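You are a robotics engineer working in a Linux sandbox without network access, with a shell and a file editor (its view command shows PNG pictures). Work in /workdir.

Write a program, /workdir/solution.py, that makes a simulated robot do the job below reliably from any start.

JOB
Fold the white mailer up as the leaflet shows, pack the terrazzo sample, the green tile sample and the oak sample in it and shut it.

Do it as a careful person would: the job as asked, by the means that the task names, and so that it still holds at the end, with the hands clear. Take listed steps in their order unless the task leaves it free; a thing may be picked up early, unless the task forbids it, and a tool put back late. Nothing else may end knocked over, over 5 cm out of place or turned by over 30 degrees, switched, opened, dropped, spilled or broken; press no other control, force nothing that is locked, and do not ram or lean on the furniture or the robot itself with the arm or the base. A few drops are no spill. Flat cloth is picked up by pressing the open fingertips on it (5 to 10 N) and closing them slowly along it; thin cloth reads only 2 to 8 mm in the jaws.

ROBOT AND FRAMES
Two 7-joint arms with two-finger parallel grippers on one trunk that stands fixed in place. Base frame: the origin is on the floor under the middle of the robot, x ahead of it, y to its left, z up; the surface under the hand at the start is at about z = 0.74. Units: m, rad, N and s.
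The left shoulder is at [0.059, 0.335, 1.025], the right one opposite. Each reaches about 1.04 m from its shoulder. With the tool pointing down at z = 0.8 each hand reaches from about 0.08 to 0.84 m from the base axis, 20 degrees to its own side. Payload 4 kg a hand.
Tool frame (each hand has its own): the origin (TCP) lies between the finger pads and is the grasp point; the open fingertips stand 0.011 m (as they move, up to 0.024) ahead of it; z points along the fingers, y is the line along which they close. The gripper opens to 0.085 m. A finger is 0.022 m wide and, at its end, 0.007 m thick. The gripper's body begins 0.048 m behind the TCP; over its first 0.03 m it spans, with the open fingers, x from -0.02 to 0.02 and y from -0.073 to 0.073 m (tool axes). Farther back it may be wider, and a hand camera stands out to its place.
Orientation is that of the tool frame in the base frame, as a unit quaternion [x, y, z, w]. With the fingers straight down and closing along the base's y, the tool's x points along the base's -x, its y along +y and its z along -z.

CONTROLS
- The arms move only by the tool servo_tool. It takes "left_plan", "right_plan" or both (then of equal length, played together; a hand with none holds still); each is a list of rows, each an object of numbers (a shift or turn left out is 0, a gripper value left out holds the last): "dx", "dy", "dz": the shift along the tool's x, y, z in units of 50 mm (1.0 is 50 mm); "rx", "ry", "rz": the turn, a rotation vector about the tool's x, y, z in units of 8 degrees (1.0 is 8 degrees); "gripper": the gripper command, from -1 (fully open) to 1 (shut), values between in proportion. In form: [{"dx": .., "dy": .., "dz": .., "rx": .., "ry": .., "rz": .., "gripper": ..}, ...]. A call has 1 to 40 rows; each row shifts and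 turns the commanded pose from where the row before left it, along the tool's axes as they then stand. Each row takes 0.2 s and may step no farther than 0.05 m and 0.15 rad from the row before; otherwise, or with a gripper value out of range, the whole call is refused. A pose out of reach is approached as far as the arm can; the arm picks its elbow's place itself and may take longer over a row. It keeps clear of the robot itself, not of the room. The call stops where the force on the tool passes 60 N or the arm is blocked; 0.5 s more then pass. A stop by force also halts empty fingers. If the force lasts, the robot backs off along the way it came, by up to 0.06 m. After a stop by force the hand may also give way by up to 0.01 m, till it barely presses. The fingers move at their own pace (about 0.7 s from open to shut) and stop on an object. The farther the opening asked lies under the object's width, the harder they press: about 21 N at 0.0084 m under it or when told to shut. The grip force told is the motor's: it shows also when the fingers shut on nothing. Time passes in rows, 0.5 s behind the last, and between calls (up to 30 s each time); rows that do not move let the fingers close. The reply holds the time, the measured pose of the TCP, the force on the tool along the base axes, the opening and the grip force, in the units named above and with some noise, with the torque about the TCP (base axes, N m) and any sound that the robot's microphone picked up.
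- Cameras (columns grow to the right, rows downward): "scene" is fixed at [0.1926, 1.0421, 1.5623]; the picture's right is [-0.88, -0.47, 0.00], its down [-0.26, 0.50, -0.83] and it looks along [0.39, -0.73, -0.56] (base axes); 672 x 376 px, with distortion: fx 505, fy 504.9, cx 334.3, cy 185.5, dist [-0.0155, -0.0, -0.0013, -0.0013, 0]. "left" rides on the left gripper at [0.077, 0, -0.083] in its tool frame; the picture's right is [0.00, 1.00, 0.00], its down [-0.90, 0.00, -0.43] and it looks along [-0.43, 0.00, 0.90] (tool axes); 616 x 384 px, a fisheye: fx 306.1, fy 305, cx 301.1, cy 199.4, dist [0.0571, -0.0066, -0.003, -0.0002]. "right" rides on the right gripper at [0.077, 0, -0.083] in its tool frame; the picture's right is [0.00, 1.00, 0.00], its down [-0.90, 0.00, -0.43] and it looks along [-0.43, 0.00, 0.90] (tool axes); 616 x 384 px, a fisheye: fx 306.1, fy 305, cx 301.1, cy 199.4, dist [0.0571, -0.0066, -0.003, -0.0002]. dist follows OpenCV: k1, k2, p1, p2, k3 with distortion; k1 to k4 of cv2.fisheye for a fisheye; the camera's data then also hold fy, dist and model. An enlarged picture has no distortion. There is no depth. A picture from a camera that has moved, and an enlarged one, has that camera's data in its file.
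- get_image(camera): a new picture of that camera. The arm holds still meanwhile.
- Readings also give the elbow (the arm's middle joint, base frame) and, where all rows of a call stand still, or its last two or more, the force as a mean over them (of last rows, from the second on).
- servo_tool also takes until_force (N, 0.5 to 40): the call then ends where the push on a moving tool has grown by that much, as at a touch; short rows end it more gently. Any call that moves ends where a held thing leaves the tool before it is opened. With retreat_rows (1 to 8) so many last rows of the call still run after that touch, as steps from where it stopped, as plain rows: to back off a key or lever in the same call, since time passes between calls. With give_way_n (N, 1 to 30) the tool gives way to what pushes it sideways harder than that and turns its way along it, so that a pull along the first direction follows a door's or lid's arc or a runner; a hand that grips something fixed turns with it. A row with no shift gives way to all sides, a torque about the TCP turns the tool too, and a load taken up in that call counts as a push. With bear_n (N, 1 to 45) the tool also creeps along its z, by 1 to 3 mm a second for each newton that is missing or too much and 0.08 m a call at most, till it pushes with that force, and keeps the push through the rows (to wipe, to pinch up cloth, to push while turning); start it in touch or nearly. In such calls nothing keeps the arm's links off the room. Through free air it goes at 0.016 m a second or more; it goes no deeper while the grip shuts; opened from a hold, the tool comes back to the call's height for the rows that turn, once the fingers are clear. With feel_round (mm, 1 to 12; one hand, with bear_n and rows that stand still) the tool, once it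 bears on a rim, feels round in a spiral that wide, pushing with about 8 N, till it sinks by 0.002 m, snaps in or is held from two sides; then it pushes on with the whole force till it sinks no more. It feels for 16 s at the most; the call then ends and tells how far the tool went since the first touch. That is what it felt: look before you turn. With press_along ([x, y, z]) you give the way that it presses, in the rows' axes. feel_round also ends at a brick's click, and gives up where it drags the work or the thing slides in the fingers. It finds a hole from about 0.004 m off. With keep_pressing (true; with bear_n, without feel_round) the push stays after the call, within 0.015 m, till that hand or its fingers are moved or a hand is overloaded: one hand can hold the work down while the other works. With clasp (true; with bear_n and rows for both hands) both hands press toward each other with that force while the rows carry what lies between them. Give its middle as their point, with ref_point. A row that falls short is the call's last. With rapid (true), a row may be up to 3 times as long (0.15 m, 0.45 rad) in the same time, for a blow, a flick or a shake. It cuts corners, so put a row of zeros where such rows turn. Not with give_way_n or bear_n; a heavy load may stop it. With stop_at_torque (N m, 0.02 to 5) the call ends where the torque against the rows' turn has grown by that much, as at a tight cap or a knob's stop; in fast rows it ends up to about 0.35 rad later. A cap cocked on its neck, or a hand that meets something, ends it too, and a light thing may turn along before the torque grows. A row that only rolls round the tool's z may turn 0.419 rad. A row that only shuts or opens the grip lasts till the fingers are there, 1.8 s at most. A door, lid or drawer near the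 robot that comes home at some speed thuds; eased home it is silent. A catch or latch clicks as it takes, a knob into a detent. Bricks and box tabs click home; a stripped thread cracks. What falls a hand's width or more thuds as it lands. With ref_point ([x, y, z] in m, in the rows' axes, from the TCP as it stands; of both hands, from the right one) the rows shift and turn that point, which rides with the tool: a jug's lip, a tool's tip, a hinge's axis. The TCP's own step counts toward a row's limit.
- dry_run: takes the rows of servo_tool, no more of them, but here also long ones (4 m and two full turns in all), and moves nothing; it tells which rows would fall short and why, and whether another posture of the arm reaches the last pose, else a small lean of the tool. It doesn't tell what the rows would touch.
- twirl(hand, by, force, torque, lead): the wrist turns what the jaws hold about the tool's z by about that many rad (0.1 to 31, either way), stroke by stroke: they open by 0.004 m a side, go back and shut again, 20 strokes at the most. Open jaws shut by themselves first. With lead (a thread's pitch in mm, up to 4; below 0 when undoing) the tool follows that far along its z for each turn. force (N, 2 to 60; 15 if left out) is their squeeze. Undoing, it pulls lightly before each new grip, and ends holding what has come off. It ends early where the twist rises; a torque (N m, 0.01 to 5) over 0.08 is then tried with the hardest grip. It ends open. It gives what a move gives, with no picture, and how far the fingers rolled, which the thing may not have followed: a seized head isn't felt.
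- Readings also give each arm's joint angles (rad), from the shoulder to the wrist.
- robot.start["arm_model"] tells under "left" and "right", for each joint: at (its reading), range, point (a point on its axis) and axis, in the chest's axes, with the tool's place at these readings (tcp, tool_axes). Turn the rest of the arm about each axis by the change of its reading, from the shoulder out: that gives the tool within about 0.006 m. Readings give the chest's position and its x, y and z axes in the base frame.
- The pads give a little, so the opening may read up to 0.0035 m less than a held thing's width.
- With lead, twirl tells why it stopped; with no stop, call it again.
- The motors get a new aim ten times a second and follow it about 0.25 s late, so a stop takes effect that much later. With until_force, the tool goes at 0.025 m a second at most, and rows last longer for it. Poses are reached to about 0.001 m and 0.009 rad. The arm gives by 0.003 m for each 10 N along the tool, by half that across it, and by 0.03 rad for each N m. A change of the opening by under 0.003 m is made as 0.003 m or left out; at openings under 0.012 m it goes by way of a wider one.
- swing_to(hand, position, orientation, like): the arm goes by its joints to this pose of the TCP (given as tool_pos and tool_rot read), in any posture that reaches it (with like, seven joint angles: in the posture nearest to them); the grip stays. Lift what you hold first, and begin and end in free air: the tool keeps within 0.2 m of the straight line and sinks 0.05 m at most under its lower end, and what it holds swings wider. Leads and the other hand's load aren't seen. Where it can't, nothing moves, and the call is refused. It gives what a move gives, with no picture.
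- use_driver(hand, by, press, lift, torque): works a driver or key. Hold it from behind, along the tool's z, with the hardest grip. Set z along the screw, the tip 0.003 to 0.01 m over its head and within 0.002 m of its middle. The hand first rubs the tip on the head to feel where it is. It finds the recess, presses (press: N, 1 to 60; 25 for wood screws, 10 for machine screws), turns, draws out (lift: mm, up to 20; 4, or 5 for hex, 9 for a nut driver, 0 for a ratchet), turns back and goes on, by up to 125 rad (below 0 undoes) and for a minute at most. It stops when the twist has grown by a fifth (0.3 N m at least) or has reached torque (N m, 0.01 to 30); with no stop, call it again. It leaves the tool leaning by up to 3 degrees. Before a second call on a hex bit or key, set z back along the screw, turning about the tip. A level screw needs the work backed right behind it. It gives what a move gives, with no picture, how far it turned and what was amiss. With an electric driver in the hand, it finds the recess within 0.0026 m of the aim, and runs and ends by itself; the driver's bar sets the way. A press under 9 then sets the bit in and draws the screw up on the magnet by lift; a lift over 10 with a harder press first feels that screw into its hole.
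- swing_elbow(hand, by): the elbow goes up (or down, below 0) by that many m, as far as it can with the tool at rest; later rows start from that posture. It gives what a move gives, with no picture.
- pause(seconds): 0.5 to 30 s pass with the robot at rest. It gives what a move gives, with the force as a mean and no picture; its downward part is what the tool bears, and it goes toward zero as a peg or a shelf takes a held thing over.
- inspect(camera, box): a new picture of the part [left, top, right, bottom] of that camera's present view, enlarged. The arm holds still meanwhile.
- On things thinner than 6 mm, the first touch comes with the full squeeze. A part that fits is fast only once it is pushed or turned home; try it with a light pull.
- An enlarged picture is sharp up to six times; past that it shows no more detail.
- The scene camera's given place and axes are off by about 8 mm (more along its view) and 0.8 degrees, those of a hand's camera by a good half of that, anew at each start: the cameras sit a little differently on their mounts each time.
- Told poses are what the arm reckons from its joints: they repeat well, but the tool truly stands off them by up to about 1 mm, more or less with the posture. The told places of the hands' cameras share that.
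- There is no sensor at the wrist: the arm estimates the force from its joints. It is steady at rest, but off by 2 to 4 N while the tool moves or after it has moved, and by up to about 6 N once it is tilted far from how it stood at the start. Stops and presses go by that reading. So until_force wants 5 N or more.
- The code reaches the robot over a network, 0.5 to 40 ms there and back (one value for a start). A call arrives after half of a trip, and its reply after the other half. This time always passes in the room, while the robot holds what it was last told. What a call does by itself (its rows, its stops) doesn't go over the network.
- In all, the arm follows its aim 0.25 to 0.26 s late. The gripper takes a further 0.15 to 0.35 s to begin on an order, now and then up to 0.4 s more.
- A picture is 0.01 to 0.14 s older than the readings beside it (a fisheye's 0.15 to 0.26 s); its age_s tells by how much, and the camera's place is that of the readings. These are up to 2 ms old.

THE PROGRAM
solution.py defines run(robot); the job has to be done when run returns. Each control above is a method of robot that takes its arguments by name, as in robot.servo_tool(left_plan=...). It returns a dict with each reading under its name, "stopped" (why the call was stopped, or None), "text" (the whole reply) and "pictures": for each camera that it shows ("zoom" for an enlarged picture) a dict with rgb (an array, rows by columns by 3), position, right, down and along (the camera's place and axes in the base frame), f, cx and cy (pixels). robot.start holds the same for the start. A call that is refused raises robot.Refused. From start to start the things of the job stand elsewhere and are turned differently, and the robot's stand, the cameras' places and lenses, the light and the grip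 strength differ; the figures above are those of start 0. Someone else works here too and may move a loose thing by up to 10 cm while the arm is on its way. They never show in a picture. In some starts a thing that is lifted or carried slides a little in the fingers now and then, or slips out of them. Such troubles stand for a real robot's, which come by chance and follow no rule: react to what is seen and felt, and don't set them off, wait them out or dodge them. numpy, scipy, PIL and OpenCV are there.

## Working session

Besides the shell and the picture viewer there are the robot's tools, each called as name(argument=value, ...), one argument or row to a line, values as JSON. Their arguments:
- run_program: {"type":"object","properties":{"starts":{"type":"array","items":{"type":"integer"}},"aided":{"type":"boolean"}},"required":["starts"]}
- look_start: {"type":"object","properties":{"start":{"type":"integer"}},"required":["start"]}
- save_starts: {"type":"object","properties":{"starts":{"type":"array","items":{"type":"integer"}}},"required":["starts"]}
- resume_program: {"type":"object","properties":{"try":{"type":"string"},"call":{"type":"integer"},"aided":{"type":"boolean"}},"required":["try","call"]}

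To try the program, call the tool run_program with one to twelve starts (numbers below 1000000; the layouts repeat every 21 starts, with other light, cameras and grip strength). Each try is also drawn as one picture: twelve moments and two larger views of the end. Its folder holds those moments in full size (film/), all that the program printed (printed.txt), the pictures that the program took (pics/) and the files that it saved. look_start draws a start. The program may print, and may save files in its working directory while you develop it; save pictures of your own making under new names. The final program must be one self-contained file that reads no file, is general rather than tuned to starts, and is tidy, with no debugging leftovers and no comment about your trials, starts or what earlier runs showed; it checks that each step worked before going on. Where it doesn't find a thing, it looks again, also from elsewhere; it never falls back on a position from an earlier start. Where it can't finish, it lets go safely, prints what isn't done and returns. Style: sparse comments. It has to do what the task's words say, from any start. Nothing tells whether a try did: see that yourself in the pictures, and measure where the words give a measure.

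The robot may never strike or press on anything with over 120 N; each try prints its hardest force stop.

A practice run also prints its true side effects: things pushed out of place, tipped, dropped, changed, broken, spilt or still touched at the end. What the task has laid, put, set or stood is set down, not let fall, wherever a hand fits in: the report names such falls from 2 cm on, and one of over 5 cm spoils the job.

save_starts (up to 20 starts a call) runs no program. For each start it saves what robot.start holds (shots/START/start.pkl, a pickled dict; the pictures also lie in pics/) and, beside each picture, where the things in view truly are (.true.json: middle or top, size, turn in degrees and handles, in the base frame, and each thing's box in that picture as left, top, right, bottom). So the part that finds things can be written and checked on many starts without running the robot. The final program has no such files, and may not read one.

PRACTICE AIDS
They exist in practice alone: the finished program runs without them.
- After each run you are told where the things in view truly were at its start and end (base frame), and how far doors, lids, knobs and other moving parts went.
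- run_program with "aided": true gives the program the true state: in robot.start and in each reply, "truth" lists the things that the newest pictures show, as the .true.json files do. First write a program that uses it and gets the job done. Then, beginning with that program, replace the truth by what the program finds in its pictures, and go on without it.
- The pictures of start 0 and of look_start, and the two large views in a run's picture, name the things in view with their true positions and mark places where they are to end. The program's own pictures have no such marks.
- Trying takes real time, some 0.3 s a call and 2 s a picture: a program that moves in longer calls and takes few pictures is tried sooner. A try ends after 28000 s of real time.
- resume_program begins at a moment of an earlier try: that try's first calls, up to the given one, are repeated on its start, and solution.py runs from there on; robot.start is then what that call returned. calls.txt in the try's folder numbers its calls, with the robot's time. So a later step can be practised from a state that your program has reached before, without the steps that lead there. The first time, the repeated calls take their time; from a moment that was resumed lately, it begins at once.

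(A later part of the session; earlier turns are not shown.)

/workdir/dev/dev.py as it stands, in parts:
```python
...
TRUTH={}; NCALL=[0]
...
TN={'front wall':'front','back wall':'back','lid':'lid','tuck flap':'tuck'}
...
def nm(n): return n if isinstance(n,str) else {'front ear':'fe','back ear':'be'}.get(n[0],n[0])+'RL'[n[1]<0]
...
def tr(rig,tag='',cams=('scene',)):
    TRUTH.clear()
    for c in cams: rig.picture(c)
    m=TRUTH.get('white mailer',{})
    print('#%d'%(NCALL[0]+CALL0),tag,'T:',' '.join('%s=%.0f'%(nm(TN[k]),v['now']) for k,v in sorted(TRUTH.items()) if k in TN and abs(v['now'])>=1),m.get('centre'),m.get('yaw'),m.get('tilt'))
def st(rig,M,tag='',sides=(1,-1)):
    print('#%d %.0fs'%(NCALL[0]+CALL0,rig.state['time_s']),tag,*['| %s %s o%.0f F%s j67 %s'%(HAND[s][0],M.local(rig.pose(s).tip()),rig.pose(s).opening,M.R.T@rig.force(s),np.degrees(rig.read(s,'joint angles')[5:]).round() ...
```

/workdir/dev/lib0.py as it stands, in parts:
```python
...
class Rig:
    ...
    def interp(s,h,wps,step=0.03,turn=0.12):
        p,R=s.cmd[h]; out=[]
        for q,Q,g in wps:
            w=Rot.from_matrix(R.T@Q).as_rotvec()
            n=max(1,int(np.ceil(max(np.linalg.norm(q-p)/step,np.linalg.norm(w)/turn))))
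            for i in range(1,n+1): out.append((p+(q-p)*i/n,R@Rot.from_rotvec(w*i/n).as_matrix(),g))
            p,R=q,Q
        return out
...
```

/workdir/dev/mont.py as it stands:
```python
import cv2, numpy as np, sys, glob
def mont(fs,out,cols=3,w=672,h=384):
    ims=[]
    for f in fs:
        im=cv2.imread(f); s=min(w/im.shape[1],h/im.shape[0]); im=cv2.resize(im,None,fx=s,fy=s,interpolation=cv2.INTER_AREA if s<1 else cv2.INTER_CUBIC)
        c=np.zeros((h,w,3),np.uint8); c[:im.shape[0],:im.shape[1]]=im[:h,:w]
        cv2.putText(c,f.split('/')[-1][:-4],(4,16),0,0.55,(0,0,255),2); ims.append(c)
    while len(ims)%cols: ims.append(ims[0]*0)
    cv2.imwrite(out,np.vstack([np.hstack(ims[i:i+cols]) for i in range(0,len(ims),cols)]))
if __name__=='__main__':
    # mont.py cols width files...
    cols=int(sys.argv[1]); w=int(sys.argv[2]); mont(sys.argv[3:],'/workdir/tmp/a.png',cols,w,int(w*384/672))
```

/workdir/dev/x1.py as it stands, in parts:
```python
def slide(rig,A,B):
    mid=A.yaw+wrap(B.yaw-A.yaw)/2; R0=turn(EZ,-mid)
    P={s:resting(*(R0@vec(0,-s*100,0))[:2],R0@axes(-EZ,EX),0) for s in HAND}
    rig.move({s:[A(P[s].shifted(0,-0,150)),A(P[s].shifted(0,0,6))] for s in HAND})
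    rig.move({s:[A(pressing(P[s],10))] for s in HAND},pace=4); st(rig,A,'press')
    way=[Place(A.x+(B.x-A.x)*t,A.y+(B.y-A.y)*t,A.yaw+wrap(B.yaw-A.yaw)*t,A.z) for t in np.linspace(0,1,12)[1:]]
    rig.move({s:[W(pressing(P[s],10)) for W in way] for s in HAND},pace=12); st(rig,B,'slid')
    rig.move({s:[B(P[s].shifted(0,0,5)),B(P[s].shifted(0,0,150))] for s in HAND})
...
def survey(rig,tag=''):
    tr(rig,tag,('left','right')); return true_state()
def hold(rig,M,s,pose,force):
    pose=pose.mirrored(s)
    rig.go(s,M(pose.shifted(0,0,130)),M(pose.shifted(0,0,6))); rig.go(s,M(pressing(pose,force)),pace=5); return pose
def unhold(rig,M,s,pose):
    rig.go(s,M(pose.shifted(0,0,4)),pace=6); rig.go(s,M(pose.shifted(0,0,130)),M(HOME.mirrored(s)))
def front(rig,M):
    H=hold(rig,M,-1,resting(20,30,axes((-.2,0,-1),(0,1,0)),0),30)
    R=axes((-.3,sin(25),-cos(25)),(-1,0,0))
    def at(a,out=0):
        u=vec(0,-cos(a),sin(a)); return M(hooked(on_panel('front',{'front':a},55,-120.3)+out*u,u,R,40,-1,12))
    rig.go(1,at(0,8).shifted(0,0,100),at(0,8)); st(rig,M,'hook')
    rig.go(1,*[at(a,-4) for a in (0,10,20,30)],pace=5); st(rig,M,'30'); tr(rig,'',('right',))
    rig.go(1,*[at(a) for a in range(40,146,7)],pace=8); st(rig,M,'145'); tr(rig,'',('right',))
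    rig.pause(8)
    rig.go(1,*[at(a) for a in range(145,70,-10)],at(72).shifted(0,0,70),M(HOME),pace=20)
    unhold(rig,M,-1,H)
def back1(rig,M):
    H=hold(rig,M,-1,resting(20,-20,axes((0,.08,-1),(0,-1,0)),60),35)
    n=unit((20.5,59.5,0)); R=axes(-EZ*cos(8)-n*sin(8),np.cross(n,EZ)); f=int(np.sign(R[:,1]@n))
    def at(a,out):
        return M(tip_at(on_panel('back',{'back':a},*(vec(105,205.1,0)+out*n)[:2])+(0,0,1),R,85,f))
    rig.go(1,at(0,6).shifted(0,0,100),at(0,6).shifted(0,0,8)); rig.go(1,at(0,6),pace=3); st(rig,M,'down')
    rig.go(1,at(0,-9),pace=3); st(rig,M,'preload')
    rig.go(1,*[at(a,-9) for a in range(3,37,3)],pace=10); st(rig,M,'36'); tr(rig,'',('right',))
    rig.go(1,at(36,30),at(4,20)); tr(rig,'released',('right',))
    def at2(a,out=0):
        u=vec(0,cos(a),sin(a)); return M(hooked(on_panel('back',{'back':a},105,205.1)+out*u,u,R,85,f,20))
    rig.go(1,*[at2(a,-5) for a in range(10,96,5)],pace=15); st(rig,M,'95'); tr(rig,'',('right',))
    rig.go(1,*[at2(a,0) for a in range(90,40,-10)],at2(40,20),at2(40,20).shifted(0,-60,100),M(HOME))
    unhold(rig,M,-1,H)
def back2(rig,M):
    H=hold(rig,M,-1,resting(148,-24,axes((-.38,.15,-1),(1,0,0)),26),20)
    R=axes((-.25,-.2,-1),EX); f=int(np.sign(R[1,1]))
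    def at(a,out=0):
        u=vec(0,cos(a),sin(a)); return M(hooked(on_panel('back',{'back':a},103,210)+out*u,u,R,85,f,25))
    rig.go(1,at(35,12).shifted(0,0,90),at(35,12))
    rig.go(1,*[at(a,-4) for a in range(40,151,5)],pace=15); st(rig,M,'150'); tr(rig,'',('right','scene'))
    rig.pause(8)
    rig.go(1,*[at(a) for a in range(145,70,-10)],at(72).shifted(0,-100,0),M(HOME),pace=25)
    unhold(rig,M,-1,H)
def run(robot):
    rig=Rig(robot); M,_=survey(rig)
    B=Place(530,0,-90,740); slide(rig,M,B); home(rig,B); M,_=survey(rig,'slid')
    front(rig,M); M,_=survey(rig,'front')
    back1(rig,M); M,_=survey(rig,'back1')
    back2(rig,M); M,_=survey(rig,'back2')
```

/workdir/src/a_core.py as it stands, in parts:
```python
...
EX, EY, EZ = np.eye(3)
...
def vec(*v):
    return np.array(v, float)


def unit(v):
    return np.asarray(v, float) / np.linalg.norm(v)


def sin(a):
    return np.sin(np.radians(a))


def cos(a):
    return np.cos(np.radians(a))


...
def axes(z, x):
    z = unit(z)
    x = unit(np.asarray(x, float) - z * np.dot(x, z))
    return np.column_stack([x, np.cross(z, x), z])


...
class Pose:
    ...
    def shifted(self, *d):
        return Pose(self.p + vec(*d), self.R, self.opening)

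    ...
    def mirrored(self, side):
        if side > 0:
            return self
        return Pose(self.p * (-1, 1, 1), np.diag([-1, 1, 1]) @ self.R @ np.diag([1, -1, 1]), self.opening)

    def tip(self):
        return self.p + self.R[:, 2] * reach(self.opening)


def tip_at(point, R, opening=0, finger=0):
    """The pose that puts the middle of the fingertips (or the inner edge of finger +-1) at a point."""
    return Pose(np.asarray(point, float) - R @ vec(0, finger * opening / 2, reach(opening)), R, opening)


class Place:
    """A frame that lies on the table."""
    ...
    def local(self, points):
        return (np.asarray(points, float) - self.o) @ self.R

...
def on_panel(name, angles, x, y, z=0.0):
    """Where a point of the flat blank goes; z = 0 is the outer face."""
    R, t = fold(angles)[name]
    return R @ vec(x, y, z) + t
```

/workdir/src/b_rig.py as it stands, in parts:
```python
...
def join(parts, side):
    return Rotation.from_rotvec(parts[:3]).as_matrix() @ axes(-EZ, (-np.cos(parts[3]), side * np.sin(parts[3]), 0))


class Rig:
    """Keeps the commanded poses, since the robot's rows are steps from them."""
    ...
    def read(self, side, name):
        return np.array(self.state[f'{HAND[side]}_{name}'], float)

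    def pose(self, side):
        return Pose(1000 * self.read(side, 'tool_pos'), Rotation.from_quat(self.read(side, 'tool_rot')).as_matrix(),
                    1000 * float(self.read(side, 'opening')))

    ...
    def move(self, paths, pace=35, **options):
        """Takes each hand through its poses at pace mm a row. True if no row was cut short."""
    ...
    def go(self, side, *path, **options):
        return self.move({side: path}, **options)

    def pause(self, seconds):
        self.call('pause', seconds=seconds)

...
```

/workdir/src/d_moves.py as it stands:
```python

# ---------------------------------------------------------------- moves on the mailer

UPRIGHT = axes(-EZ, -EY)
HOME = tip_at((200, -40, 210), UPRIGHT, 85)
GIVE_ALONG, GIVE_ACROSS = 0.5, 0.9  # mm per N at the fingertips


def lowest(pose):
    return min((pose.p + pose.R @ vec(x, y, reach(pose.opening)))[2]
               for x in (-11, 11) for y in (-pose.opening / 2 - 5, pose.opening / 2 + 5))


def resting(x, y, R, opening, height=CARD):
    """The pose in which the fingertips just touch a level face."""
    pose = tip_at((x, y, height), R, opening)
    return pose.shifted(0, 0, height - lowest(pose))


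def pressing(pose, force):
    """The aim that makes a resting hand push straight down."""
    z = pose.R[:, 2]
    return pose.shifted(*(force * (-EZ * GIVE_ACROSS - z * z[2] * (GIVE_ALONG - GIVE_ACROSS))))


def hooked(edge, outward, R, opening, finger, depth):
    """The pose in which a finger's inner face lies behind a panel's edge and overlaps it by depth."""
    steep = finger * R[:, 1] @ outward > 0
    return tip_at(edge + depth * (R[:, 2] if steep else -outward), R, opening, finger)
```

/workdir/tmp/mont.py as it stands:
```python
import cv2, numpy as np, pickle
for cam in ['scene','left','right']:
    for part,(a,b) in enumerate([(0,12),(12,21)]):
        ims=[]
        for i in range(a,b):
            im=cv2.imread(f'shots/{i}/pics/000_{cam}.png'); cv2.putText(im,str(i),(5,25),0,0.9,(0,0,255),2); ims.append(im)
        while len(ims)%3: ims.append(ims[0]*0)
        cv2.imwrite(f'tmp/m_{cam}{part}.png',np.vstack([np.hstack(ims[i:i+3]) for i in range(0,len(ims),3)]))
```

```bash
cd /workdir; dev/l
```

```text
#2  T:  [0.545, 0.001, 0.741] -82.0 0
#4 8s press | r [99.9 -7.7  3.1] o0 F[-0.2 -0.9  7.2] j67 [ 47 -37] | l [-99.7   7.2   2.6] o0 F[-1.6 -4.7 11.2] j67 [ 43 -26]
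#5 10s slid | r [99.  -3.1  3.2] o0 F[-0.5  5.2  6.2] j67 [ 43 -46] | l [-98.8   9.    2.7] o0 F[ 0.4 -2.4 12.4] j67 [ 43 -20]
#9 slid T:  [0.538, 0.0, 0.742] -86.0 0
#12 28s hook | r [  52.4 -105.4   -2.3] o40 F[-0.1 -0.2  0.3] j67 [-30  34] | l [-20.4  30.1   2.6] o0 F[-0.9 -7.3 23.8] j67 [ 41 -18]
#13 31s 30 | r [ 53.5 -87.7  29.2] o41 F[ 1.4 -4.8 -2.9] j67 [-20  31] | l [-19.9  33.2   2.6] o0 F[ 0.6 -4.7 21.9] j67 [ 41 -18]
#14  T: front=22 [0.542, -0.002, 0.742] -85.0 0
#15 36s 145 | r [54.2 11.3 48.3] o40 F[-0.8 -4.4  6.7] j67 [-3 26] | l [-19.4  34.    2.6] o0 F[ 1.1 -2.3 20.4] j67 [ 40 -18]
#16  T: front=137 feL=-4 feR=-4 [0.543, -0.002, 0.741] -84.0 0
#22 front T: front=81 feL=-1 feR=-1 [0.54, -0.001, 0.742] -84.0 0
   !! call 25 servo_tool None ['right hand out of reach, approached as far as the arm can: row 34 (row 34: joint 4 at its end (1 is at the shoulder); short by 0.007 m and 0.105 rad)']
   !! call 26 servo_tool None ['right hand out of reach, approached as far as the arm can: row 23 (row 23: joint 4 at its end (1 is at the shoulder); short by 0.004 m and 0.017 rad)']
#26 74s down | r [ 97.4 163.   50.6] o85 F[-0.5  1.6 -0.7] j67 [ 102 -114] | l [-17.8 -20.    3.1] o64 F[-2.6 -5.2 31.9] j67 [ 47 110]
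#27 78s preload | r [ 88.2 158.   10. ] o86 F[0.3 0.1 3.6] j67 [  96 -121] | l [-17.8 -19.8   3.1] o64 F[-2.2 -4.8 31.3] j67 [ 47 110]
#28 81s 36 | r [ 88.8 130.1  93.4] o85 F[-0.3 -0.3 -0.8] j67 [  95 -116] | l [-17.8 -19.8   3.1] o64 F[-2.6 -5.1 32. ] j67 [ 47 110]
#29  T: front=81 feL=-1 feR=-1 [0.541, -0.001, 0.741] -84.0 0
   !! call 30 servo_tool None ['right hand out of reach, approached as far as the arm can: row 2 (row 2: joint 4 at its end (1 is at the shoulder); short by 0.011 m and 0.0 rad)']
#31 released T: front=81 feL=-1 feR=-1 [0.541, -0.001, 0.741] -84.0 0
#32 89s 95 | r [ 91.1   2.6 134.8] o85 F[-1.8  0.9 -0.9] j67 [  80 -103] | l [-17.8 -19.7   3.1] o64 F[-2.6 -5.1 32. ] j67 [ 47 110]
#33  T: front=81 feL=-1 feR=-1 [0.541, -0.001, 0.741] -84.0 0
   !! call 36 servo_tool stopped in row 4 (left hand): the held thing left the tool; the commanded pose is now the measured one []
#39 back1 T: front=81 feL=-1 feR=-1 [0.541, -0.002, 0.742] -84.0 0
   !! call 42 servo_tool None ['right hand out of reach, approached as far as the arm can: row 32 (row 32: joint 4 at its end (1 is at the shoulder); short by 0.004 m and 0.052 rad)']
#43 129s 150 | r [ 103.1 -102.2   76.8] o86 F[0.5 0.6 2.1] j67 [ 76 -58] | l [-148.8  -28.1    4.7] o29 F[-0.2 -8.7 16.1] j67 [ 14 -48]
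#45  T: front=79 feL=-1 feR=-1 [0.544, -0.001, 0.742] -84.0 0
   !! call 49 servo_tool stopped in row 3 (left hand): the held thing left the tool; the commanded pose is now the measured one []
#52 back2 T: front=79 feL=-1 [0.544, -0.001, 0.742] -84.0 0
```

```bash
cd /workdir; python3 - <<'E'
s=open('dev/x1.py').read()
s=s.replace("A(pressing(P[s],10))","A(pressing(P[s],14))").replace("W(pressing(P[s],10))","W(pressing(P[s],14))")
s=s.replace("rig.move({s:[A(pressing","st(rig,A,'pre'); rig.move({s:[A(pressing")
s=s.replace("M(pose.shifted(0,0,6))); rig.go(s,M(pressing(pose,force)),pace=5); return","M(pose.shifted(0,0,6))); st(rig,M,'pre',(s,)); rig.go(s,M(pressing(pose,force)),pace=5); st(rig,M,'held',(s,)); return")
s=s.replace("Place(530,0,-90,740)","Place(497,0,-90,740)")
s=s.replace("cos(8)-n*sin(8)","cos(6)-n*sin(6)").replace("rig.go(1,at(0,6).shifted(0,0,100),at(0,6).shifted(0,0,8))","rig.go(1,at(0,6).shifted(-60,-60,70),at(0,6).shifted(0,0,25),at(0,6).shifted(0,0,6))")
s=s.replace("rig.go(1,at(36,30),at(4,20))","rig.go(1,at(36,10),at(25,14),at(3,8))")
s=s.replace("rig.go(1,at(35,12).shifted(0,0,90),at(35,12))","rig.go(1,at(35,12).shifted(0,-70,20),at(35,12))")
s=s.replace("range(40,146,7)","range(40,153,7)")
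s=s.replace("at2(40,20).shifted(0,-60,100)","at2(40,20).shifted(0,-70,20)")
open('dev/x1.py','w').write(s)
E
dev/b x1.py
```

```text
(no output)
```

run_program(
  starts=[8],
  aided=true,
)

```text
start 8: the program ran to its end; ended at 147 s after 52 calls; force stops 0; side effects: none; picture: runs/014_start8/film.png
truly, at the start (base frame, m): white mailer middle [0.545, 0.001, 0.741], turned -82.0 degrees; terrazzo sample middle [0.824, -0.17, 0.748], turned 51.0 degrees; white mailer inside top [0.549, 0.001, 0.743], turned -82.0 degrees; green tile sample middle [0.622, -0.301, 0.748], turned 170.0 degrees; oak sample middle [0.793, 0.312, 0.748], turned 171.0 degrees; white mailer right inner wall middle [0.575, -0.2, 0.741], turned to -0.0 degrees (shut 90.0, open 0.0); white mailer right wall top middle [0.569, -0.163, 0.741], turned to -0.0 degrees (shut 90.0, open 0.0); white mailer right front ear middle [0.478, -0.123, 0.741], turned to -0.0 degrees (shut 90.0, open 0.0); white mailer right outer wall middle [0.564, -0.126, 0.741], turned to -0.0 degrees (shut 90.0, open 0.0); white mailer left front ear middle [0.445, 0.1, 0.741], turned to -0.0 degrees (shut 90.0, open 0.0); white mailer left inner wall middle [0.516, 0.201, 0.741], turned to -0.0 degrees (shut 90.0, open 0.0); white mailer left wall top middle [0.521, 0.165, 0.741], turned to -0.0 degrees (shut 90.0, open 0.0); white mailer left outer wall middle [0.526, 0.127, 0.741], turned to -0.0 degrees (shut 90.0, open 0.0); white mailer right back ear middle [0.645, -0.098, 0.741], turned to 0.0 degrees (shut 90.0, open 0.0); white mailer front wall middle [0.46, -0.012, 0.741], turned to -0.0 degrees (shut 90.0, open 0.0); white mailer left back ear middle [0.612, 0.124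, 0.741], turned to 0.0 degrees (shut 90.0, open 0.0)
truly, at the end (base frame, m): white mailer middle [0.473, -0.006, 0.742], turned -101.0 degrees; terrazzo sample middle [0.824, -0.17, 0.748], turned 51.0 degrees; white mailer inside top [0.477, -0.007, 0.743], turned -101.0 degrees; green tile sample middle [0.622, -0.301, 0.748], turned 170.0 degrees; oak sample middle [0.793, 0.312, 0.748], turned 171.0 degrees; white mailer right lid wing middle [0.536, -0.128, 0.843], turned to 1.5 degrees (shut 90.0, open 0.0); white mailer tuck flap middle [0.541, -0.019, 0.923], turned to -0.1 degrees (shut 90.0, open 0.0); white mailer left lid wing middle [0.577, 0.083, 0.844], turned to -0.0 degrees (shut 90.0, open 0.0); white mailer left front ear middle [0.436, 0.115, 0.774], turned to -9.8 degrees (shut 90.0, open 0.0); white mailer right back ear middle [0.523, -0.131, 0.767], turned to 0.0 degrees (shut 90.0, open 0.0); white mailer right inner wall middle [0.435, -0.206, 0.742], turned to -0.0 degrees (shut 90.0, open 0.0); white mailer right wall top middle [0.442, -0.169, 0.742], turned to 0.0 degrees (shut 90.0, open 0.0); white mailer right front ear middle [0.395, -0.106, 0.774], turned to -9.8 degrees (shut 90.0, open 0.0); white mailer left inner wall middle [0.511, 0.193, 0.742], turned to -0.0 degrees (shut 90.0, open 0.0); white mailer left wall top middle [0.504, 0.157, 0.742], turned to 0.5 degrees (shut 90.0, open 0.0); white mailer lid middle [0.557, -0.022, 0.844], turned to 50.2 degrees (shut 90.0, open 0.0)
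truly, parts that move: white mailer right inner wall turns from 90 (shut) to 0 (open) degrees: -0 at the start, -0 to -0 on the way, -0 at the end; white mailer right wall top turns from 90 (shut) to 0 (open) degrees: -0 at the start, -0 to -0 on the way, 0 at the end; white mailer right front ear turns from 90 (shut) to 0 (open) degrees: -0 at the start, -23.2 to -0 on the way, -9.8 at the end; white mailer right outer wall turns from 90 (shut) to 0 (open) degrees: -0 at the start, -0 to 0.1 on the way, 0.1 at the end; white mailer left front ear turns from 90 (shut) to 0 (open) degrees: -0 at the start, -23.2 to -0 on the way, -9.8 at the end; white mailer left inner wall turns from 90 (shut) to 0 (open) degrees: -0 at the start, -0 to -0 on the way, -0 at the end; white mailer left wall top turns from 90 (shut) to 0 (open) degrees: -0 at the start, -0 to 0.6 on the way, 0.5 at the end; white mailer left outer wall turns from 90 (shut) to 0 (open) degrees: -0 at the start, -0.3 to 0.1 on the way, -0 at the end
```

```bash
cd /workdir; dev/l
```

```text
#2  T:  [0.545, 0.001, 0.741] -82.0 0
#3 6s pre | r [99.4 -7.8  9.5] o0 F[ 0.4  1.1 -1. ] j67 [ 49 -37] | l [-99.6   6.8   8.1] o0 F[ 2.2 -0.9  1. ] j67 [ 44 -26]
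#4 8s press | r [99.3 -7.5  3. ] o0 F[ 0.4 -2.4 10.9] j67 [ 48 -37] | l [-99.7   7.3   2.6] o0 F[-2.2 -5.4 14.3] j67 [ 43 -26]
#5 10s slid | r [99.1 -2.   3. ] o0 F[0.3 6.4 9.1] j67 [ 39 -48] | l [-99.2  12.5   2.5] o0 F[-1.3  3.7 13.6] j67 [ 39 -22]
#9 slid T:  [0.505, 0.0, 0.742] -88.0 0
#10 24s pre | l [-20.4  29.1   8.9] o0 F[ 1.3 -1.7 -0.7] j67 [ 39 -18]
#11 25s held | l [-20.1  29.8   2.6] o0 F[-1.7 -6.7 24.6] j67 [ 37 -17]
#12 29s hook | r [  52.  -106.    -1.8] o40 F[-1.7 -1.2 -0.3] j67 [-33  29] | l [-20.1  29.9   2.6] o0 F[-2.  -7.2 26.7] j67 [ 37 -17]
#13 32s 30 | r [ 53.1 -88.4  29.2] o41 F[-0.6 -4.4 -2.6] j67 [-23  27] | l [-19.3  31.9   2.6] o0 F[-1.5 -4.1 26.3] j67 [ 37 -17]
#14  T: front=23 [0.508, -0.001, 0.742] -87.0 0
#15 36s 145 | r [54.1 12.  44. ] o42 F[-0.1 -9.5  9.7] j67 [-8 21] | l [-19.2  33.2   2.7] o0 F[-1.6 -3.1 25.7] j67 [ 37 -17]
#16  T: front=142 feL=-13 feR=-13 [0.509, -0.002, 0.741] -86.0 0
#22 front T: front=85 feL=-10 feR=-10 [0.508, -0.001, 0.742] -86.0 0
#23 60s pre | l [-18.9 -21.2   9.6] o60 F[ 0.  -1.   0.6] j67 [ 44 109]
#24 62s held | l [-18.5 -20.5   3.2] o64 F[-2.7 -5.2 30.6] j67 [ 44 108]
#26 71s down | r [ 93.3 169.1   6. ] o85 F[-2.   0.  -0.3] j67 [  78 -121] | l [-18.5 -20.4   3.2] o64 F[-2.6 -3.9 30.7] j67 [ 43 108]
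#27 73s preload | r [ 95.2 163.4   8.3] o86 F[ 4.7 13.2 -0.9] j67 [  74 -121] | l [-18.1 -21.3   3. ] o64 F[-5.5 -4.1 31.7] j67 [ 43 108]
#28 76s 36 | r [ 88.7 129.   90.9] o85 F[ 0.1  2.1 -1.7] j67 [  78 -122] | l [-18.3 -21.4   3.1] o64 F[-5.9 -5.4 30.8] j67 [ 43 108]
#29  T: front=85 feL=-10 lid=4 feR=-10 [0.506, -0.002, 0.741] -87.0 0
#31 released T: front=85 feL=-10 lid=4 feR=-10 [0.506, -0.002, 0.741] -87.0 0
#32 82s 95 | r [ 91.    1.4 134.8] o85 F[-1.2  2.1  0.7] j67 [  65 -124] | l [-18.5 -21.8   2.9] o64 F[-5.3 -5.6 32.1] j67 [ 43 108]
#33  T: back=62 front=85 feL=-10 lid=56 feR=-10 wingR=12 [0.505, -0.003, 0.741] -87.0 0
   !! call 36 servo_tool stopped in row 4 (left hand): the held thing left the tool; the commanded pose is now the measured one []
#39 back1 T: feL=-10 feR=-10 wingR=1 [0.505, -0.002, 0.742] -87.0 0
#40 104s pre | l [-148.3  -23.7   15.7] o26 F[ 1.  -2.4  2. ] j67 [ 15 -46]
#41 105s held | l [-147.9  -29.6    6.1] o28 F[ 0.1 -8.2 22. ] j67 [ 12 -43]
#43 119s 150 | r [ 102.4 -102.3   77.5] o86 F[-1.1  0.8  2.4] j67 [ 47 -93] | l [-148.   -26.5    4.4] o28 F[ 2.4 -3.9 12.8] j67 [ 10 -42]
#45  T: feL=-10 feR=-10 wingR=14 [0.473, -0.008, 0.742] -101.0 0
   !! call 49 servo_tool stopped in row 3 (left hand): the held thing left the tool; the commanded pose is now the measured one []
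#52 back2 T: feL=-10 lid=50 feR=-10 wingR=2 [0.473, -0.006, 0.742] -101.0 0
```

```bash
cd /workdir; ls runs/014_start8/pics | tr '\n' ' '; python3 dev/mont.py 3 560 runs/014_start8/pics/0{29,31,33}_right.png runs/014_start8/pics/038_left.png runs/014_start8/pics/039_right.png runs/014_start8/pics/045_scene.png
```

```text
000_left.json 000_left.png 000_right.json 000_right.png 000_scene.json 000_scene.png 001_left.json 001_left.png 002_right.json 002_right.png 011_left.json 011_left.png 012_right.json 012_right.png 019_right.json 019_right.png 022_right.json 022_right.png 030_left.json 030_left.png 031_right.json 031_right.png 040_right.json 040_right.png 042_right.json 042_right.png 045_right.json 045_right.png 052_left.json 052_left.png 053_right.json 053_right.png 060_right.json 060_right.png 061_scene.json 061_scene.png 070_left.json 070_left.png 071_right.json 071_right.png [ WARN:0@0.009] global loadsave.cpp:275 findDecoder imread_('runs/014_start8/pics/029_right.png'): can't open/read file: check file path/integrity
Traceback (most recent call last):
  File "/workdir/dev/mont.py", line 12, in <module>
    cols=int(sys.argv[1]); w=int(sys.argv[2]); mont(sys.argv[3:],'/workdir/tmp/a.png',cols,w,int(w*384/672))
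                                               ~~~~^^^^^^^^^^^^^^^^^^^^^^^^^^^^^^^^^^^^^^^^^^^^^^^^^^^^^^^^^
  File "/workdir/dev/mont.py", line 5, in mont
    im=cv2.imread(f); s=min(w/im.shape[1],h/im.shape[0]); im=cv2.resize(im,None,fx=s,fy=s,interpolation=cv2.INTER_AREA if s<1 else cv2.INTER_CUBIC)
                              ^^^^^^^^
AttributeError: 'NoneType' object has no attribute 'shape'
```

```bash
cd /workdir; cat > dev/p <<'E'
#!/bin/bash
# p cols width idx... : montage of the last run's pictures by index (0-based among the program's own; negative from the end)
cd /workdir; R=${RUN:-$(ls -d runs/* | tail -1)}
python3 - $R "$@" <<'P'
import sys,glob; sys.path.insert(0,'dev')
from mont import mont
fs=[f for f in sorted(glob.glob(sys.argv[1]+'/pics/*.png')) if '/000_' not in f]
w=int(sys.argv[3]); mont([fs[int(i)] for i in sys.argv[4:]],'tmp/a.png',int(sys.argv[2]),w,int(w*384/640))
P
E
chmod +x dev/p; dev/p 3 560 8 9 10 11 12 14
```

```text
(no output)
```

View /workdir/tmp/a.png

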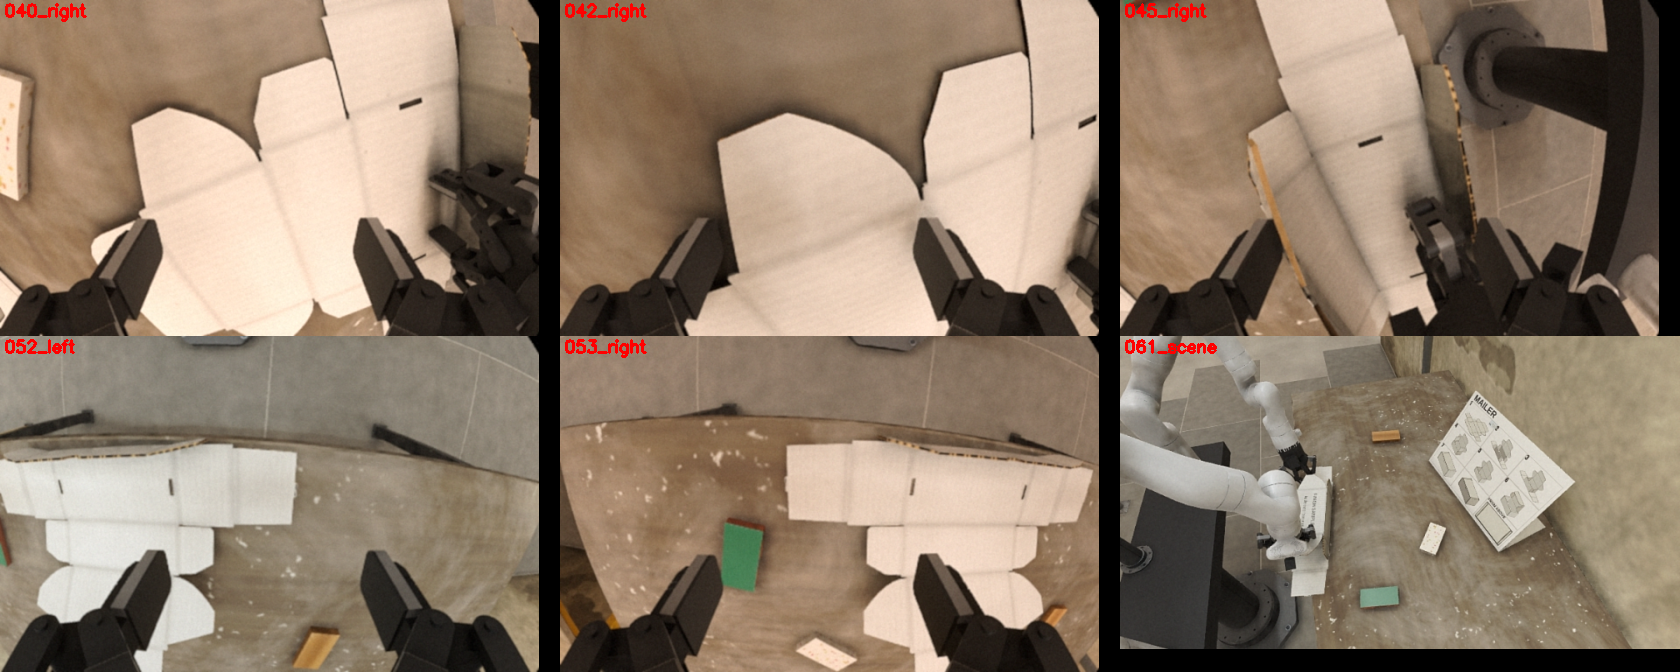

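```bash
cd /workdir; python3 - <<'E'
s=open('dev/x1.py').read()
i=s.index('def run(')
open('dev/common.py','w').write(s[:s.index('def back1')])
s=open('dev/b').read().replace("open('dev/dev.py').read()","open('dev/dev.py').read()+open('dev/common.py').read()"); open('dev/b','w').write(s)
s=open('dev/dev.py').read()
s=s.replace("m.get('centre'),m.get('yaw'),m.get('tilt'))","m.get('centre'),m.get('yaw'),m.get('tilt'),'?',' '.join(nm(v) for k,v in TN.items() if k not in TRUTH))")
open('dev/dev.py','w').write(s)
E
cat > dev/x2.py <<'E'
def run(robot):
    rig=Rig(robot); M,_=survey(rig)
    H=hold(rig,M,-1,resting(20,-20,axes((0,.0,-1),(0,-1,0)),60),35)
    n=unit((20.5,59.5,0)); R=axes(-EZ*cos(6)-n*sin(6),np.cross(n,EZ)); f=int(np.sign(R[:,1]@n))
    def at(a,out,dz=0):
        return M(tip_at(on_panel('back',{'back':a},*(vec(105,205.1,0)+out*n)[:2])+(0,0,.6+dz),R,85,f))
    rig.go(1,at(0,6).shifted(-60,-60,70),at(0,6).shifted(0,0,25),at(0,6).shifted(0,0,6)); rig.go(1,at(0,6),pace=3); st(rig,M,'down',(1,))
    for o in (0,-2,-4.5):
        rig.go(1,at(0,o),pace=3); st(rig,M,'preload %s'%o,(1,))
    a0=0
    for a in (6,12,24,36,50,65,80,92):
        rig.go(1,*[at(b,np.interp(b,[0,36,65,95],[-4.5,-4.5,-3,-3])) for b in np.linspace(a0,a,5)[1:]],pace=10); a0=a
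        st(rig,M,'a=%d aim %s'%(a,M.local(rig.aim[1].tip())),(1,)); tr(rig,'',('scene','right'))
    rig.go(1,at(92,30),at(50,30).shifted(-60,-60,0),M(HOME)); unhold(rig,M,-1,H); tr(rig,'',('scene','left','right'))
E
dev/b x2.py 22
```

```text
(no output)
```

resume_program(
  try="runs/014_start8",
  call=22,
  aided=true,
)

```text
start 8: the program ran to its end; ended at 99 s after 40 calls; force stops 0; side effects: none; picture: runs/015_start8/film.png
truly, at the start (base frame, m): white mailer middle [0.545, 0.001, 0.741], turned -82.0 degrees; terrazzo sample middle [0.824, -0.17, 0.748], turned 51.0 degrees; white mailer inside top [0.549, 0.001, 0.743], turned -82.0 degrees; green tile sample middle [0.622, -0.301, 0.748], turned 170.0 degrees; oak sample middle [0.793, 0.312, 0.748], turned 171.0 degrees; white mailer right inner wall middle [0.575, -0.2, 0.741], turned to -0.0 degrees (shut 90.0, open 0.0); white mailer right wall top middle [0.569, -0.163, 0.741], turned to -0.0 degrees (shut 90.0, open 0.0); white mailer right front ear middle [0.478, -0.123, 0.741], turned to -0.0 degrees (shut 90.0, open 0.0); white mailer right outer wall middle [0.564, -0.126, 0.741], turned to -0.0 degrees (shut 90.0, open 0.0); white mailer left front ear middle [0.445, 0.1, 0.741], turned to -0.0 degrees (shut 90.0, open 0.0); white mailer left inner wall middle [0.516, 0.201, 0.741], turned to -0.0 degrees (shut 90.0, open 0.0); white mailer left wall top middle [0.521, 0.165, 0.741], turned to -0.0 degrees (shut 90.0, open 0.0); white mailer left outer wall middle [0.526, 0.127, 0.741], turned to -0.0 degrees (shut 90.0, open 0.0); white mailer right back ear middle [0.645, -0.098, 0.741], turned to 0.0 degrees (shut 90.0, open 0.0); white mailer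 front wall middle [0.46, -0.012, 0.741], turned to -0.0 degrees (shut 90.0, open 0.0); white mailer left back ear middle [0.612, 0.124, 0.741], turned to 0.0 degrees (shut 90.0, open 0.0)
truly, at the end (base frame, m): white mailer middle [0.493, -0.002, 0.765], turned -86.0 degrees; terrazzo sample middle [0.824, -0.17, 0.748], turned 51.0 degrees; green tile sample middle [0.622, -0.301, 0.748], turned 170.0 degrees; oak sample middle [0.793, 0.312, 0.748], turned 171.0 degrees; white mailer right front ear middle [0.462, -0.117, 0.821], turned to -9.8 degrees (shut 90.0, open 0.0); white mailer left front ear middle [0.445, 0.107, 0.821], turned to -9.8 degrees (shut 90.0, open 0.0); white mailer left inner wall middle [0.477, 0.2, 0.765], turned to -0.0 degrees (shut 90.0, open 0.0); white mailer right inner wall middle [0.509, -0.204, 0.765], turned to -0.0 degrees (shut 90.0, open 0.0); white mailer right wall top middle [0.506, -0.167, 0.765], turned to 0.0 degrees (shut 90.0, open 0.0); white mailer left wall top middle [0.48, 0.164, 0.765], turned to 0.0 degrees (shut 90.0, open 0.0); white mailer right outer wall middle [0.503, -0.129, 0.765], turned to 0.0 degrees (shut 90.0, open 0.0); white mailer left outer wall middle [0.483, 0.126, 0.765], turned to 0.0 degrees (shut 90.0, open 0.0); white mailer front wall middle [0.458, -0.004, 0.821], turned to 81.2 degrees (shut 90.0, open 0.0); white mailer left back ear middle [0.563, 0.117, 0.742], turned to 0.0 degrees (shut 90.0, open 0.0); white mailer right back ear middle [0.58, -0.108, 0.742], turned to 0.0 degrees (shut 90.0, open 0.0); white mailer left lid wing middle [0.648, 0.118, 0.742], turned to 0.0 degrees (shut 90.0, open 0.0)
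truly, parts that move: white mailer right inner wall turns from 90 (shut) to 0 (open) degrees: -0 at the start, -0 to -0 on the way, -0 at the end; white mailer right wall top turns from 90 (shut) to 0 (open) degrees: -0 at the start, -0 to -0 on the way, 0 at the end; white mailer right front ear turns from 90 (shut) to 0 (open) degrees: -0 at the start, -23.2 to -0 on the way, -9.8 at the end; white mailer right outer wall turns from 90 (shut) to 0 (open) degrees: -0 at the start, -0 to -0 on the way, 0 at the end; white mailer left front ear turns from 90 (shut) to 0 (open) degrees: -0 at the start, -23.2 to -0 on the way, -9.8 at the end; white mailer left inner wall turns from 90 (shut) to 0 (open) degrees: -0 at the start, -0 to -0 on the way, -0 at the end; white mailer left wall top turns from 90 (shut) to 0 (open) degrees: -0 at the start, -0 to -0 on the way, 0 at the end; white mailer left outer wall turns from 90 (shut) to 0 (open) degrees: -0 at the start, -0 to -0 on the way, 0 at the end
```

```bash
cd /workdir; dev/l
```

```text
#24  T: front=85 feL=-10 feR=-10 [0.508, -0.001, 0.742] -86.0 0 ? back lid tuck wingR wingL
#25 60s pre | l [-20.8 -20.4   8.4] o60 F[ 0.1 -0.5  0.8] j67 [ 49 115]
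#26 62s held | l [-19.1 -19.3   2.4] o64 F[-3.7 -7.4 30.1] j67 [ 49 114]
#28 72s down | r [ 92.  170.1   6.3] o85 F[-1.2  0.6  0.1] j67 [  77 -121]
#29 73s preload 0 | r [ 91.5 166.7   7.1] o85 F[-0.   5.2 -0.9] j67 [  76 -121]
#30 73s preload -2 | r [ 91.4 166.5   7.6] o85 F[ 1.2  7.4 -0.3] j67 [  75 -121]
#31 74s preload -4.5 | r [ 91.9 165.9   8.6] o86 F[ 2.4 10.6 -0.3] j67 [  75 -121]
#32 75s a=6 aim [ 89.8 160.2  20.7] | r [ 92.2 164.7  23.5] o86 F[ 0.9  9.  -1.4] j67 [  76 -121]
#34  T: back=4 front=85 feL=-10 lid=4 feR=-10 wingR=3 [0.508, -0.001, 0.741] -86.0 0 ? outerR topR innerR wingL innerL
#35 77s a=12 aim [ 89.8 157.9  36.1] | r [ 92.  161.8  38.8] o86 F[ 1.8  9.5 -0.9] j67 [  77 -121]
#37  T: back=8 front=85 feL=-10 lid=7 feR=-10 wingR=4 [0.508, -0.001, 0.741] -86.0 0 ? outerR topR innerR wingL innerL
#38 78s a=24 aim [ 89.8 148.6  65.9] | r [ 91.7 151.3  68.7] o86 F[2.6 6.1 0.4] j67 [  78 -122]
#40  T: back=16 front=85 feL=-10 lid=13 feR=-10 wingR=5 [0.508, -0.001, 0.741] -86.0 0 ? outerR topR innerR wingL innerL
#41 79s a=36 aim [ 89.8 133.3  93.1] | r [ 91.7 135.3  96.4] o85 F[1.9 7.1 2. ] j67 [  78 -122]
#43  T: back=28 front=85 feL=-10 lid=13 feR=-10 wingR=5 [0.508, -0.001, 0.741] -86.0 0 ? outerR topR innerR wingL innerL
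#44 81s a=50 aim [ 90.  109.2 120.4] | r [ 91.6 110.8 123.5] o85 F[1.5 2.1 1.3] j67 [  77 -122]
#46  T: back=41 front=85 feL=-10 lid=13 feR=-10 wingR=5 [0.508, -0.001, 0.741] -86.0 0 ? outerR topR innerR wingL innerL
#47 82s a=65 aim [ 90.3  76.7 142.5] | r [ 91.4  78.  145.6] o85 F[0.2 3.8 1.9] j67 [  75 -122]
#49  T: back=55 front=85 feL=-10 lid=13 feR=-10 wingR=5 [0.508, -0.001, 0.741] -86.0 0 ? outerR topR innerR wingL innerL
#50 83s a=80 aim [ 90.3  39.3 154.7] | r [ 91.4  40.4 158.9] o85 F[0.3 3.4 4.4] j67 [  72 -123]
#52  T: back=70 front=85 feL=-10 lid=12 feR=-10 wingR=5 [0.508, -0.001, 0.741] -86.0 0 ? outerR topR innerR wingL innerL
#53 85s a=92 aim [ 90.3   7.9 157.2] | r [ 91.4   8.8 162.6] o86 F[0.8 1.7 7.3] j67 [  68 -124]
#55  T: back=82 front=85 feL=-10 lid=12 feR=-10 wingR=7 [0.508, -0.001, 0.741] -86.0 0 ? outerR topR innerR wingL innerL
   !! call 58 servo_tool stopped in row 4 (left hand): the held thing left the tool; the commanded pose is now the measured one []
#62  T: front=81 feL=-10 feR=-10 [0.493, -0.002, 0.765] -86.0 27 ? back lid tuck wingR
```

```bash
cd /workdir; python3 - <<'E'
s=open('src/d_moves.py').read()
s=s.replace("GIVE_ALONG, GIVE_ACROSS = 0.5, 0.9  # mm per N at the fingertips","GIVE, SPLAY = 0.58, 0.14  # mm per N of push: the arm gives along it, and would slide away from its shoulder")
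i=s.index('def pressing'); j=s.index('def hooked')
s=s[:i]+'''def pressing(pose, side, force):
    """The aim (base frame) that makes a resting hand push straight down."""
    outward = unit((pose.p - vec(59, -side * 335, 0)) * (1, 1, 0))
    return pose.shifted(*(-force * (GIVE * EZ + SPLAY * outward)))


'''+s[j:]
open('src/d_moves.py','w').write(s)
s=open('dev/common.py').read()
s=s.replace("A(pressing(P[s],14))","pressing(A(P[s]),s,14)").replace("W(pressing(P[s],14))","pressing(W(P[s]),s,14)")
i=s.index('def hold'); j=s.index('def unhold')
s=s[:i]+'''def hold(rig,M,s,pose,force,above=130):
    pose=pose.mirrored(s)
    rig.go(s,M(pose.shifted(0,0,above)),M(pose.shifted(0,0,min(above,5)))); st(rig,M,'pre',(s,)); rig.go(s,pressing(M(pose),s,force),pace=5); st(rig,M,'held',(s,)); return pose
'''+s[j:]
open('dev/common.py','w').write(s)
E
cat > dev/x2.py <<'E'
def run(robot):
    rig=Rig(robot); M,_=survey(rig)
    H=hold(rig,M,-1,resting(20,-23,axes((0,.2,-1),(0,-1,0)),0),35)
    n=unit((20.5,59.5,0)); R=axes(-EZ*cos(6)-n*sin(6),np.cross(n,EZ)); f=int(np.sign(R[:,1]@n))
    def at(a,out,dz=0):
        return M(tip_at(on_panel('back',{'back':a},*(vec(105,205.1,0)+out*n)[:2])+(0,0,dz),R,85,f))
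    rig.go(1,at(0,7).shifted(-60,-60,70),at(0,7).shifted(0,0,25),at(0,7).shifted(0,0,6)); rig.go(1,at(0,7),pace=3); st(rig,M,'down',(1,))
    rig.go(1,at(0,-3),pace=3); st(rig,M,'preload',(1,))
    a0=0
    for a in (36,108):
        rig.go(1,*[at(b,np.interp(b,[0,36,65,95],[-3,-3,-2,-2])) for b in np.arange(a0,a+1,3)[1:]],pace=10); a0=a
        st(rig,M,'a=%d aim %s'%(a,M.local(rig.aim[1].tip()))); tr(rig,'',('scene','right'))
    rig.pause(3)
    rig.go(1,*[at(b,-2) for b in range(100,35,-10)],at(36,25)); tr(rig,'rel',('scene','right'))
    rig.go(-1,M(H.shifted(0,0,3)),pace=5)
    H=hold(rig,M,-1,resting(200,0,axes((-.2,0,-1),(0,-1,0)),0),40,3); tr(rig,'glided',('scene','right'))
    R=axes((-.25,-.15,-1),EX); f=int(np.sign(R[1,1]))
    def at(a,out=0):
        u=vec(0,cos(a),sin(a)); return M(hooked(on_panel('back',{'back':a},103,210)+out*u,u,R,85,f,np.interp(a,[40,100,150],[25,14,12])))
    rig.go(1,at(35,14)); a0=35
    for a in (70,100,130,150):
        rig.go(1,*[at(b) for b in np.arange(a0,a+1,5)],pace=15); a0=a
        st(rig,M,'a=%d aim %s'%(a,M.local(rig.aim[1].tip()))); tr(rig,'',('scene','right'))
    rig.pause(8)
    rig.go(1,*[at(a) for a in range(145,60,-10)],at(62).shifted(0,-100,0),M(HOME),pace=25)
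    unhold(rig,M,-1,H); tr(rig,'',('scene','left','right'))
E
dev/b x2.py 22
```

```text
(no output)
```

resume_program(
  try="runs/014_start8",
  call=22,
  aided=true,
)

```text
start 8: the program ran to its end; ended at 126 s after 43 calls; force stops 0; side effects: none; picture: runs/016_start8/film.png
truly, at the start (base frame, m): white mailer middle [0.545, 0.001, 0.741], turned -82.0 degrees; terrazzo sample middle [0.824, -0.17, 0.748], turned 51.0 degrees; white mailer inside top [0.549, 0.001, 0.743], turned -82.0 degrees; green tile sample middle [0.622, -0.301, 0.748], turned 170.0 degrees; oak sample middle [0.793, 0.312, 0.748], turned 171.0 degrees; white mailer right inner wall middle [0.575, -0.2, 0.741], turned to -0.0 degrees (shut 90.0, open 0.0); white mailer right wall top middle [0.569, -0.163, 0.741], turned to -0.0 degrees (shut 90.0, open 0.0); white mailer right front ear middle [0.478, -0.123, 0.741], turned to -0.0 degrees (shut 90.0, open 0.0); white mailer right outer wall middle [0.564, -0.126, 0.741], turned to -0.0 degrees (shut 90.0, open 0.0); white mailer left front ear middle [0.445, 0.1, 0.741], turned to -0.0 degrees (shut 90.0, open 0.0); white mailer left inner wall middle [0.516, 0.201, 0.741], turned to -0.0 degrees (shut 90.0, open 0.0); white mailer left wall top middle [0.521, 0.165, 0.741], turned to -0.0 degrees (shut 90.0, open 0.0); white mailer left outer wall middle [0.526, 0.127, 0.741], turned to -0.0 degrees (shut 90.0, open 0.0); white mailer right back ear middle [0.645, -0.098, 0.741], turned to 0.0 degrees (shut 90.0, open 0.0); white mailer front wall middle [0.46, -0.012, 0.741], turned to -0.0 degrees (shut 90.0, open 0.0); white mailer left back ear middle [0.612, 0.124, 0.741], turned to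 0.0 degrees (shut 90.0, open 0.0)
truly, at the end (base frame, m): white mailer middle [0.507, -0.001, 0.741], turned -86.0 degrees; terrazzo sample middle [0.824, -0.17, 0.748], turned 51.0 degrees; white mailer inside top [0.511, -0.001, 0.743], turned -86.0 degrees; green tile sample middle [0.622, -0.301, 0.748], turned 170.0 degrees; oak sample middle [0.793, 0.312, 0.748], turned 171.0 degrees; white mailer right lid wing middle [0.58, -0.104, 0.859], turned to 1.5 degrees (shut 90.0, open 0.0); white mailer left lid wing middle [0.566, 0.11, 0.859], turned to 0.0 degrees (shut 90.0, open 0.0); white mailer right front ear middle [0.456, -0.118, 0.774], turned to -9.7 degrees (shut 90.0, open 0.0); white mailer left front ear middle [0.44, 0.107, 0.774], turned to -9.8 degrees (shut 90.0, open 0.0); white mailer right inner wall middle [0.522, -0.204, 0.742], turned to -0.0 degrees (shut 90.0, open 0.0); white mailer left inner wall middle [0.493, 0.201, 0.742], turned to 0.3 degrees (shut 90.0, open 0.0); white mailer right wall top middle [0.519, -0.167, 0.742], turned to 0.0 degrees (shut 90.0, open 0.0); white mailer right back ear middle [0.572, -0.11, 0.774], turned to -1.2 degrees (shut 90.0, open 0.0); white mailer left wall top middle [0.496, 0.164, 0.742], turned to -0.4 degrees (shut 90.0, open 0.0); white mailer tuck flap middle [0.579, 0.004, 0.94], turned to 0.0 degrees (shut 90.0, open 0.0); white mailer left back ear middle [0.556, 0.115, 0.774], turned to -1.2 degrees (shut 90.0, open 0.0)
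truly, parts that move: white mailer right inner wall turns from 90 (shut) to 0 (open) degrees: -0 at the start, -0 to -0 on the way, -0 at the end; white mailer right wall top turns from 90 (shut) to 0 (open) degrees: -0 at the start, -0 to -0 on the way, 0 at the end; white mailer right front ear turns from 90 (shut) to 0 (open) degrees: -0 at the start, -9.8 to -0 on the way, -9.7 at the end; white mailer right outer wall turns from 90 (shut) to 0 (open) degrees: -0 at the start, -0 to -0 on the way, -0 at the end; white mailer left front ear turns from 90 (shut) to 0 (open) degrees: -0 at the start, -9.8 to -0 on the way, -9.8 at the end; white mailer left inner wall turns from 90 (shut) to 0 (open) degrees: -0 at the start, -0 to 0.5 on the way, 0.3 at the end; white mailer left wall top turns from 90 (shut) to 0 (open) degrees: -0 at the start, -0.4 to -0 on the way, -0.4 at the end; white mailer left outer wall turns from 90 (shut) to 0 (open) degrees: -0 at the start, -0.3 to 0.3 on the way, 0 at the end
```

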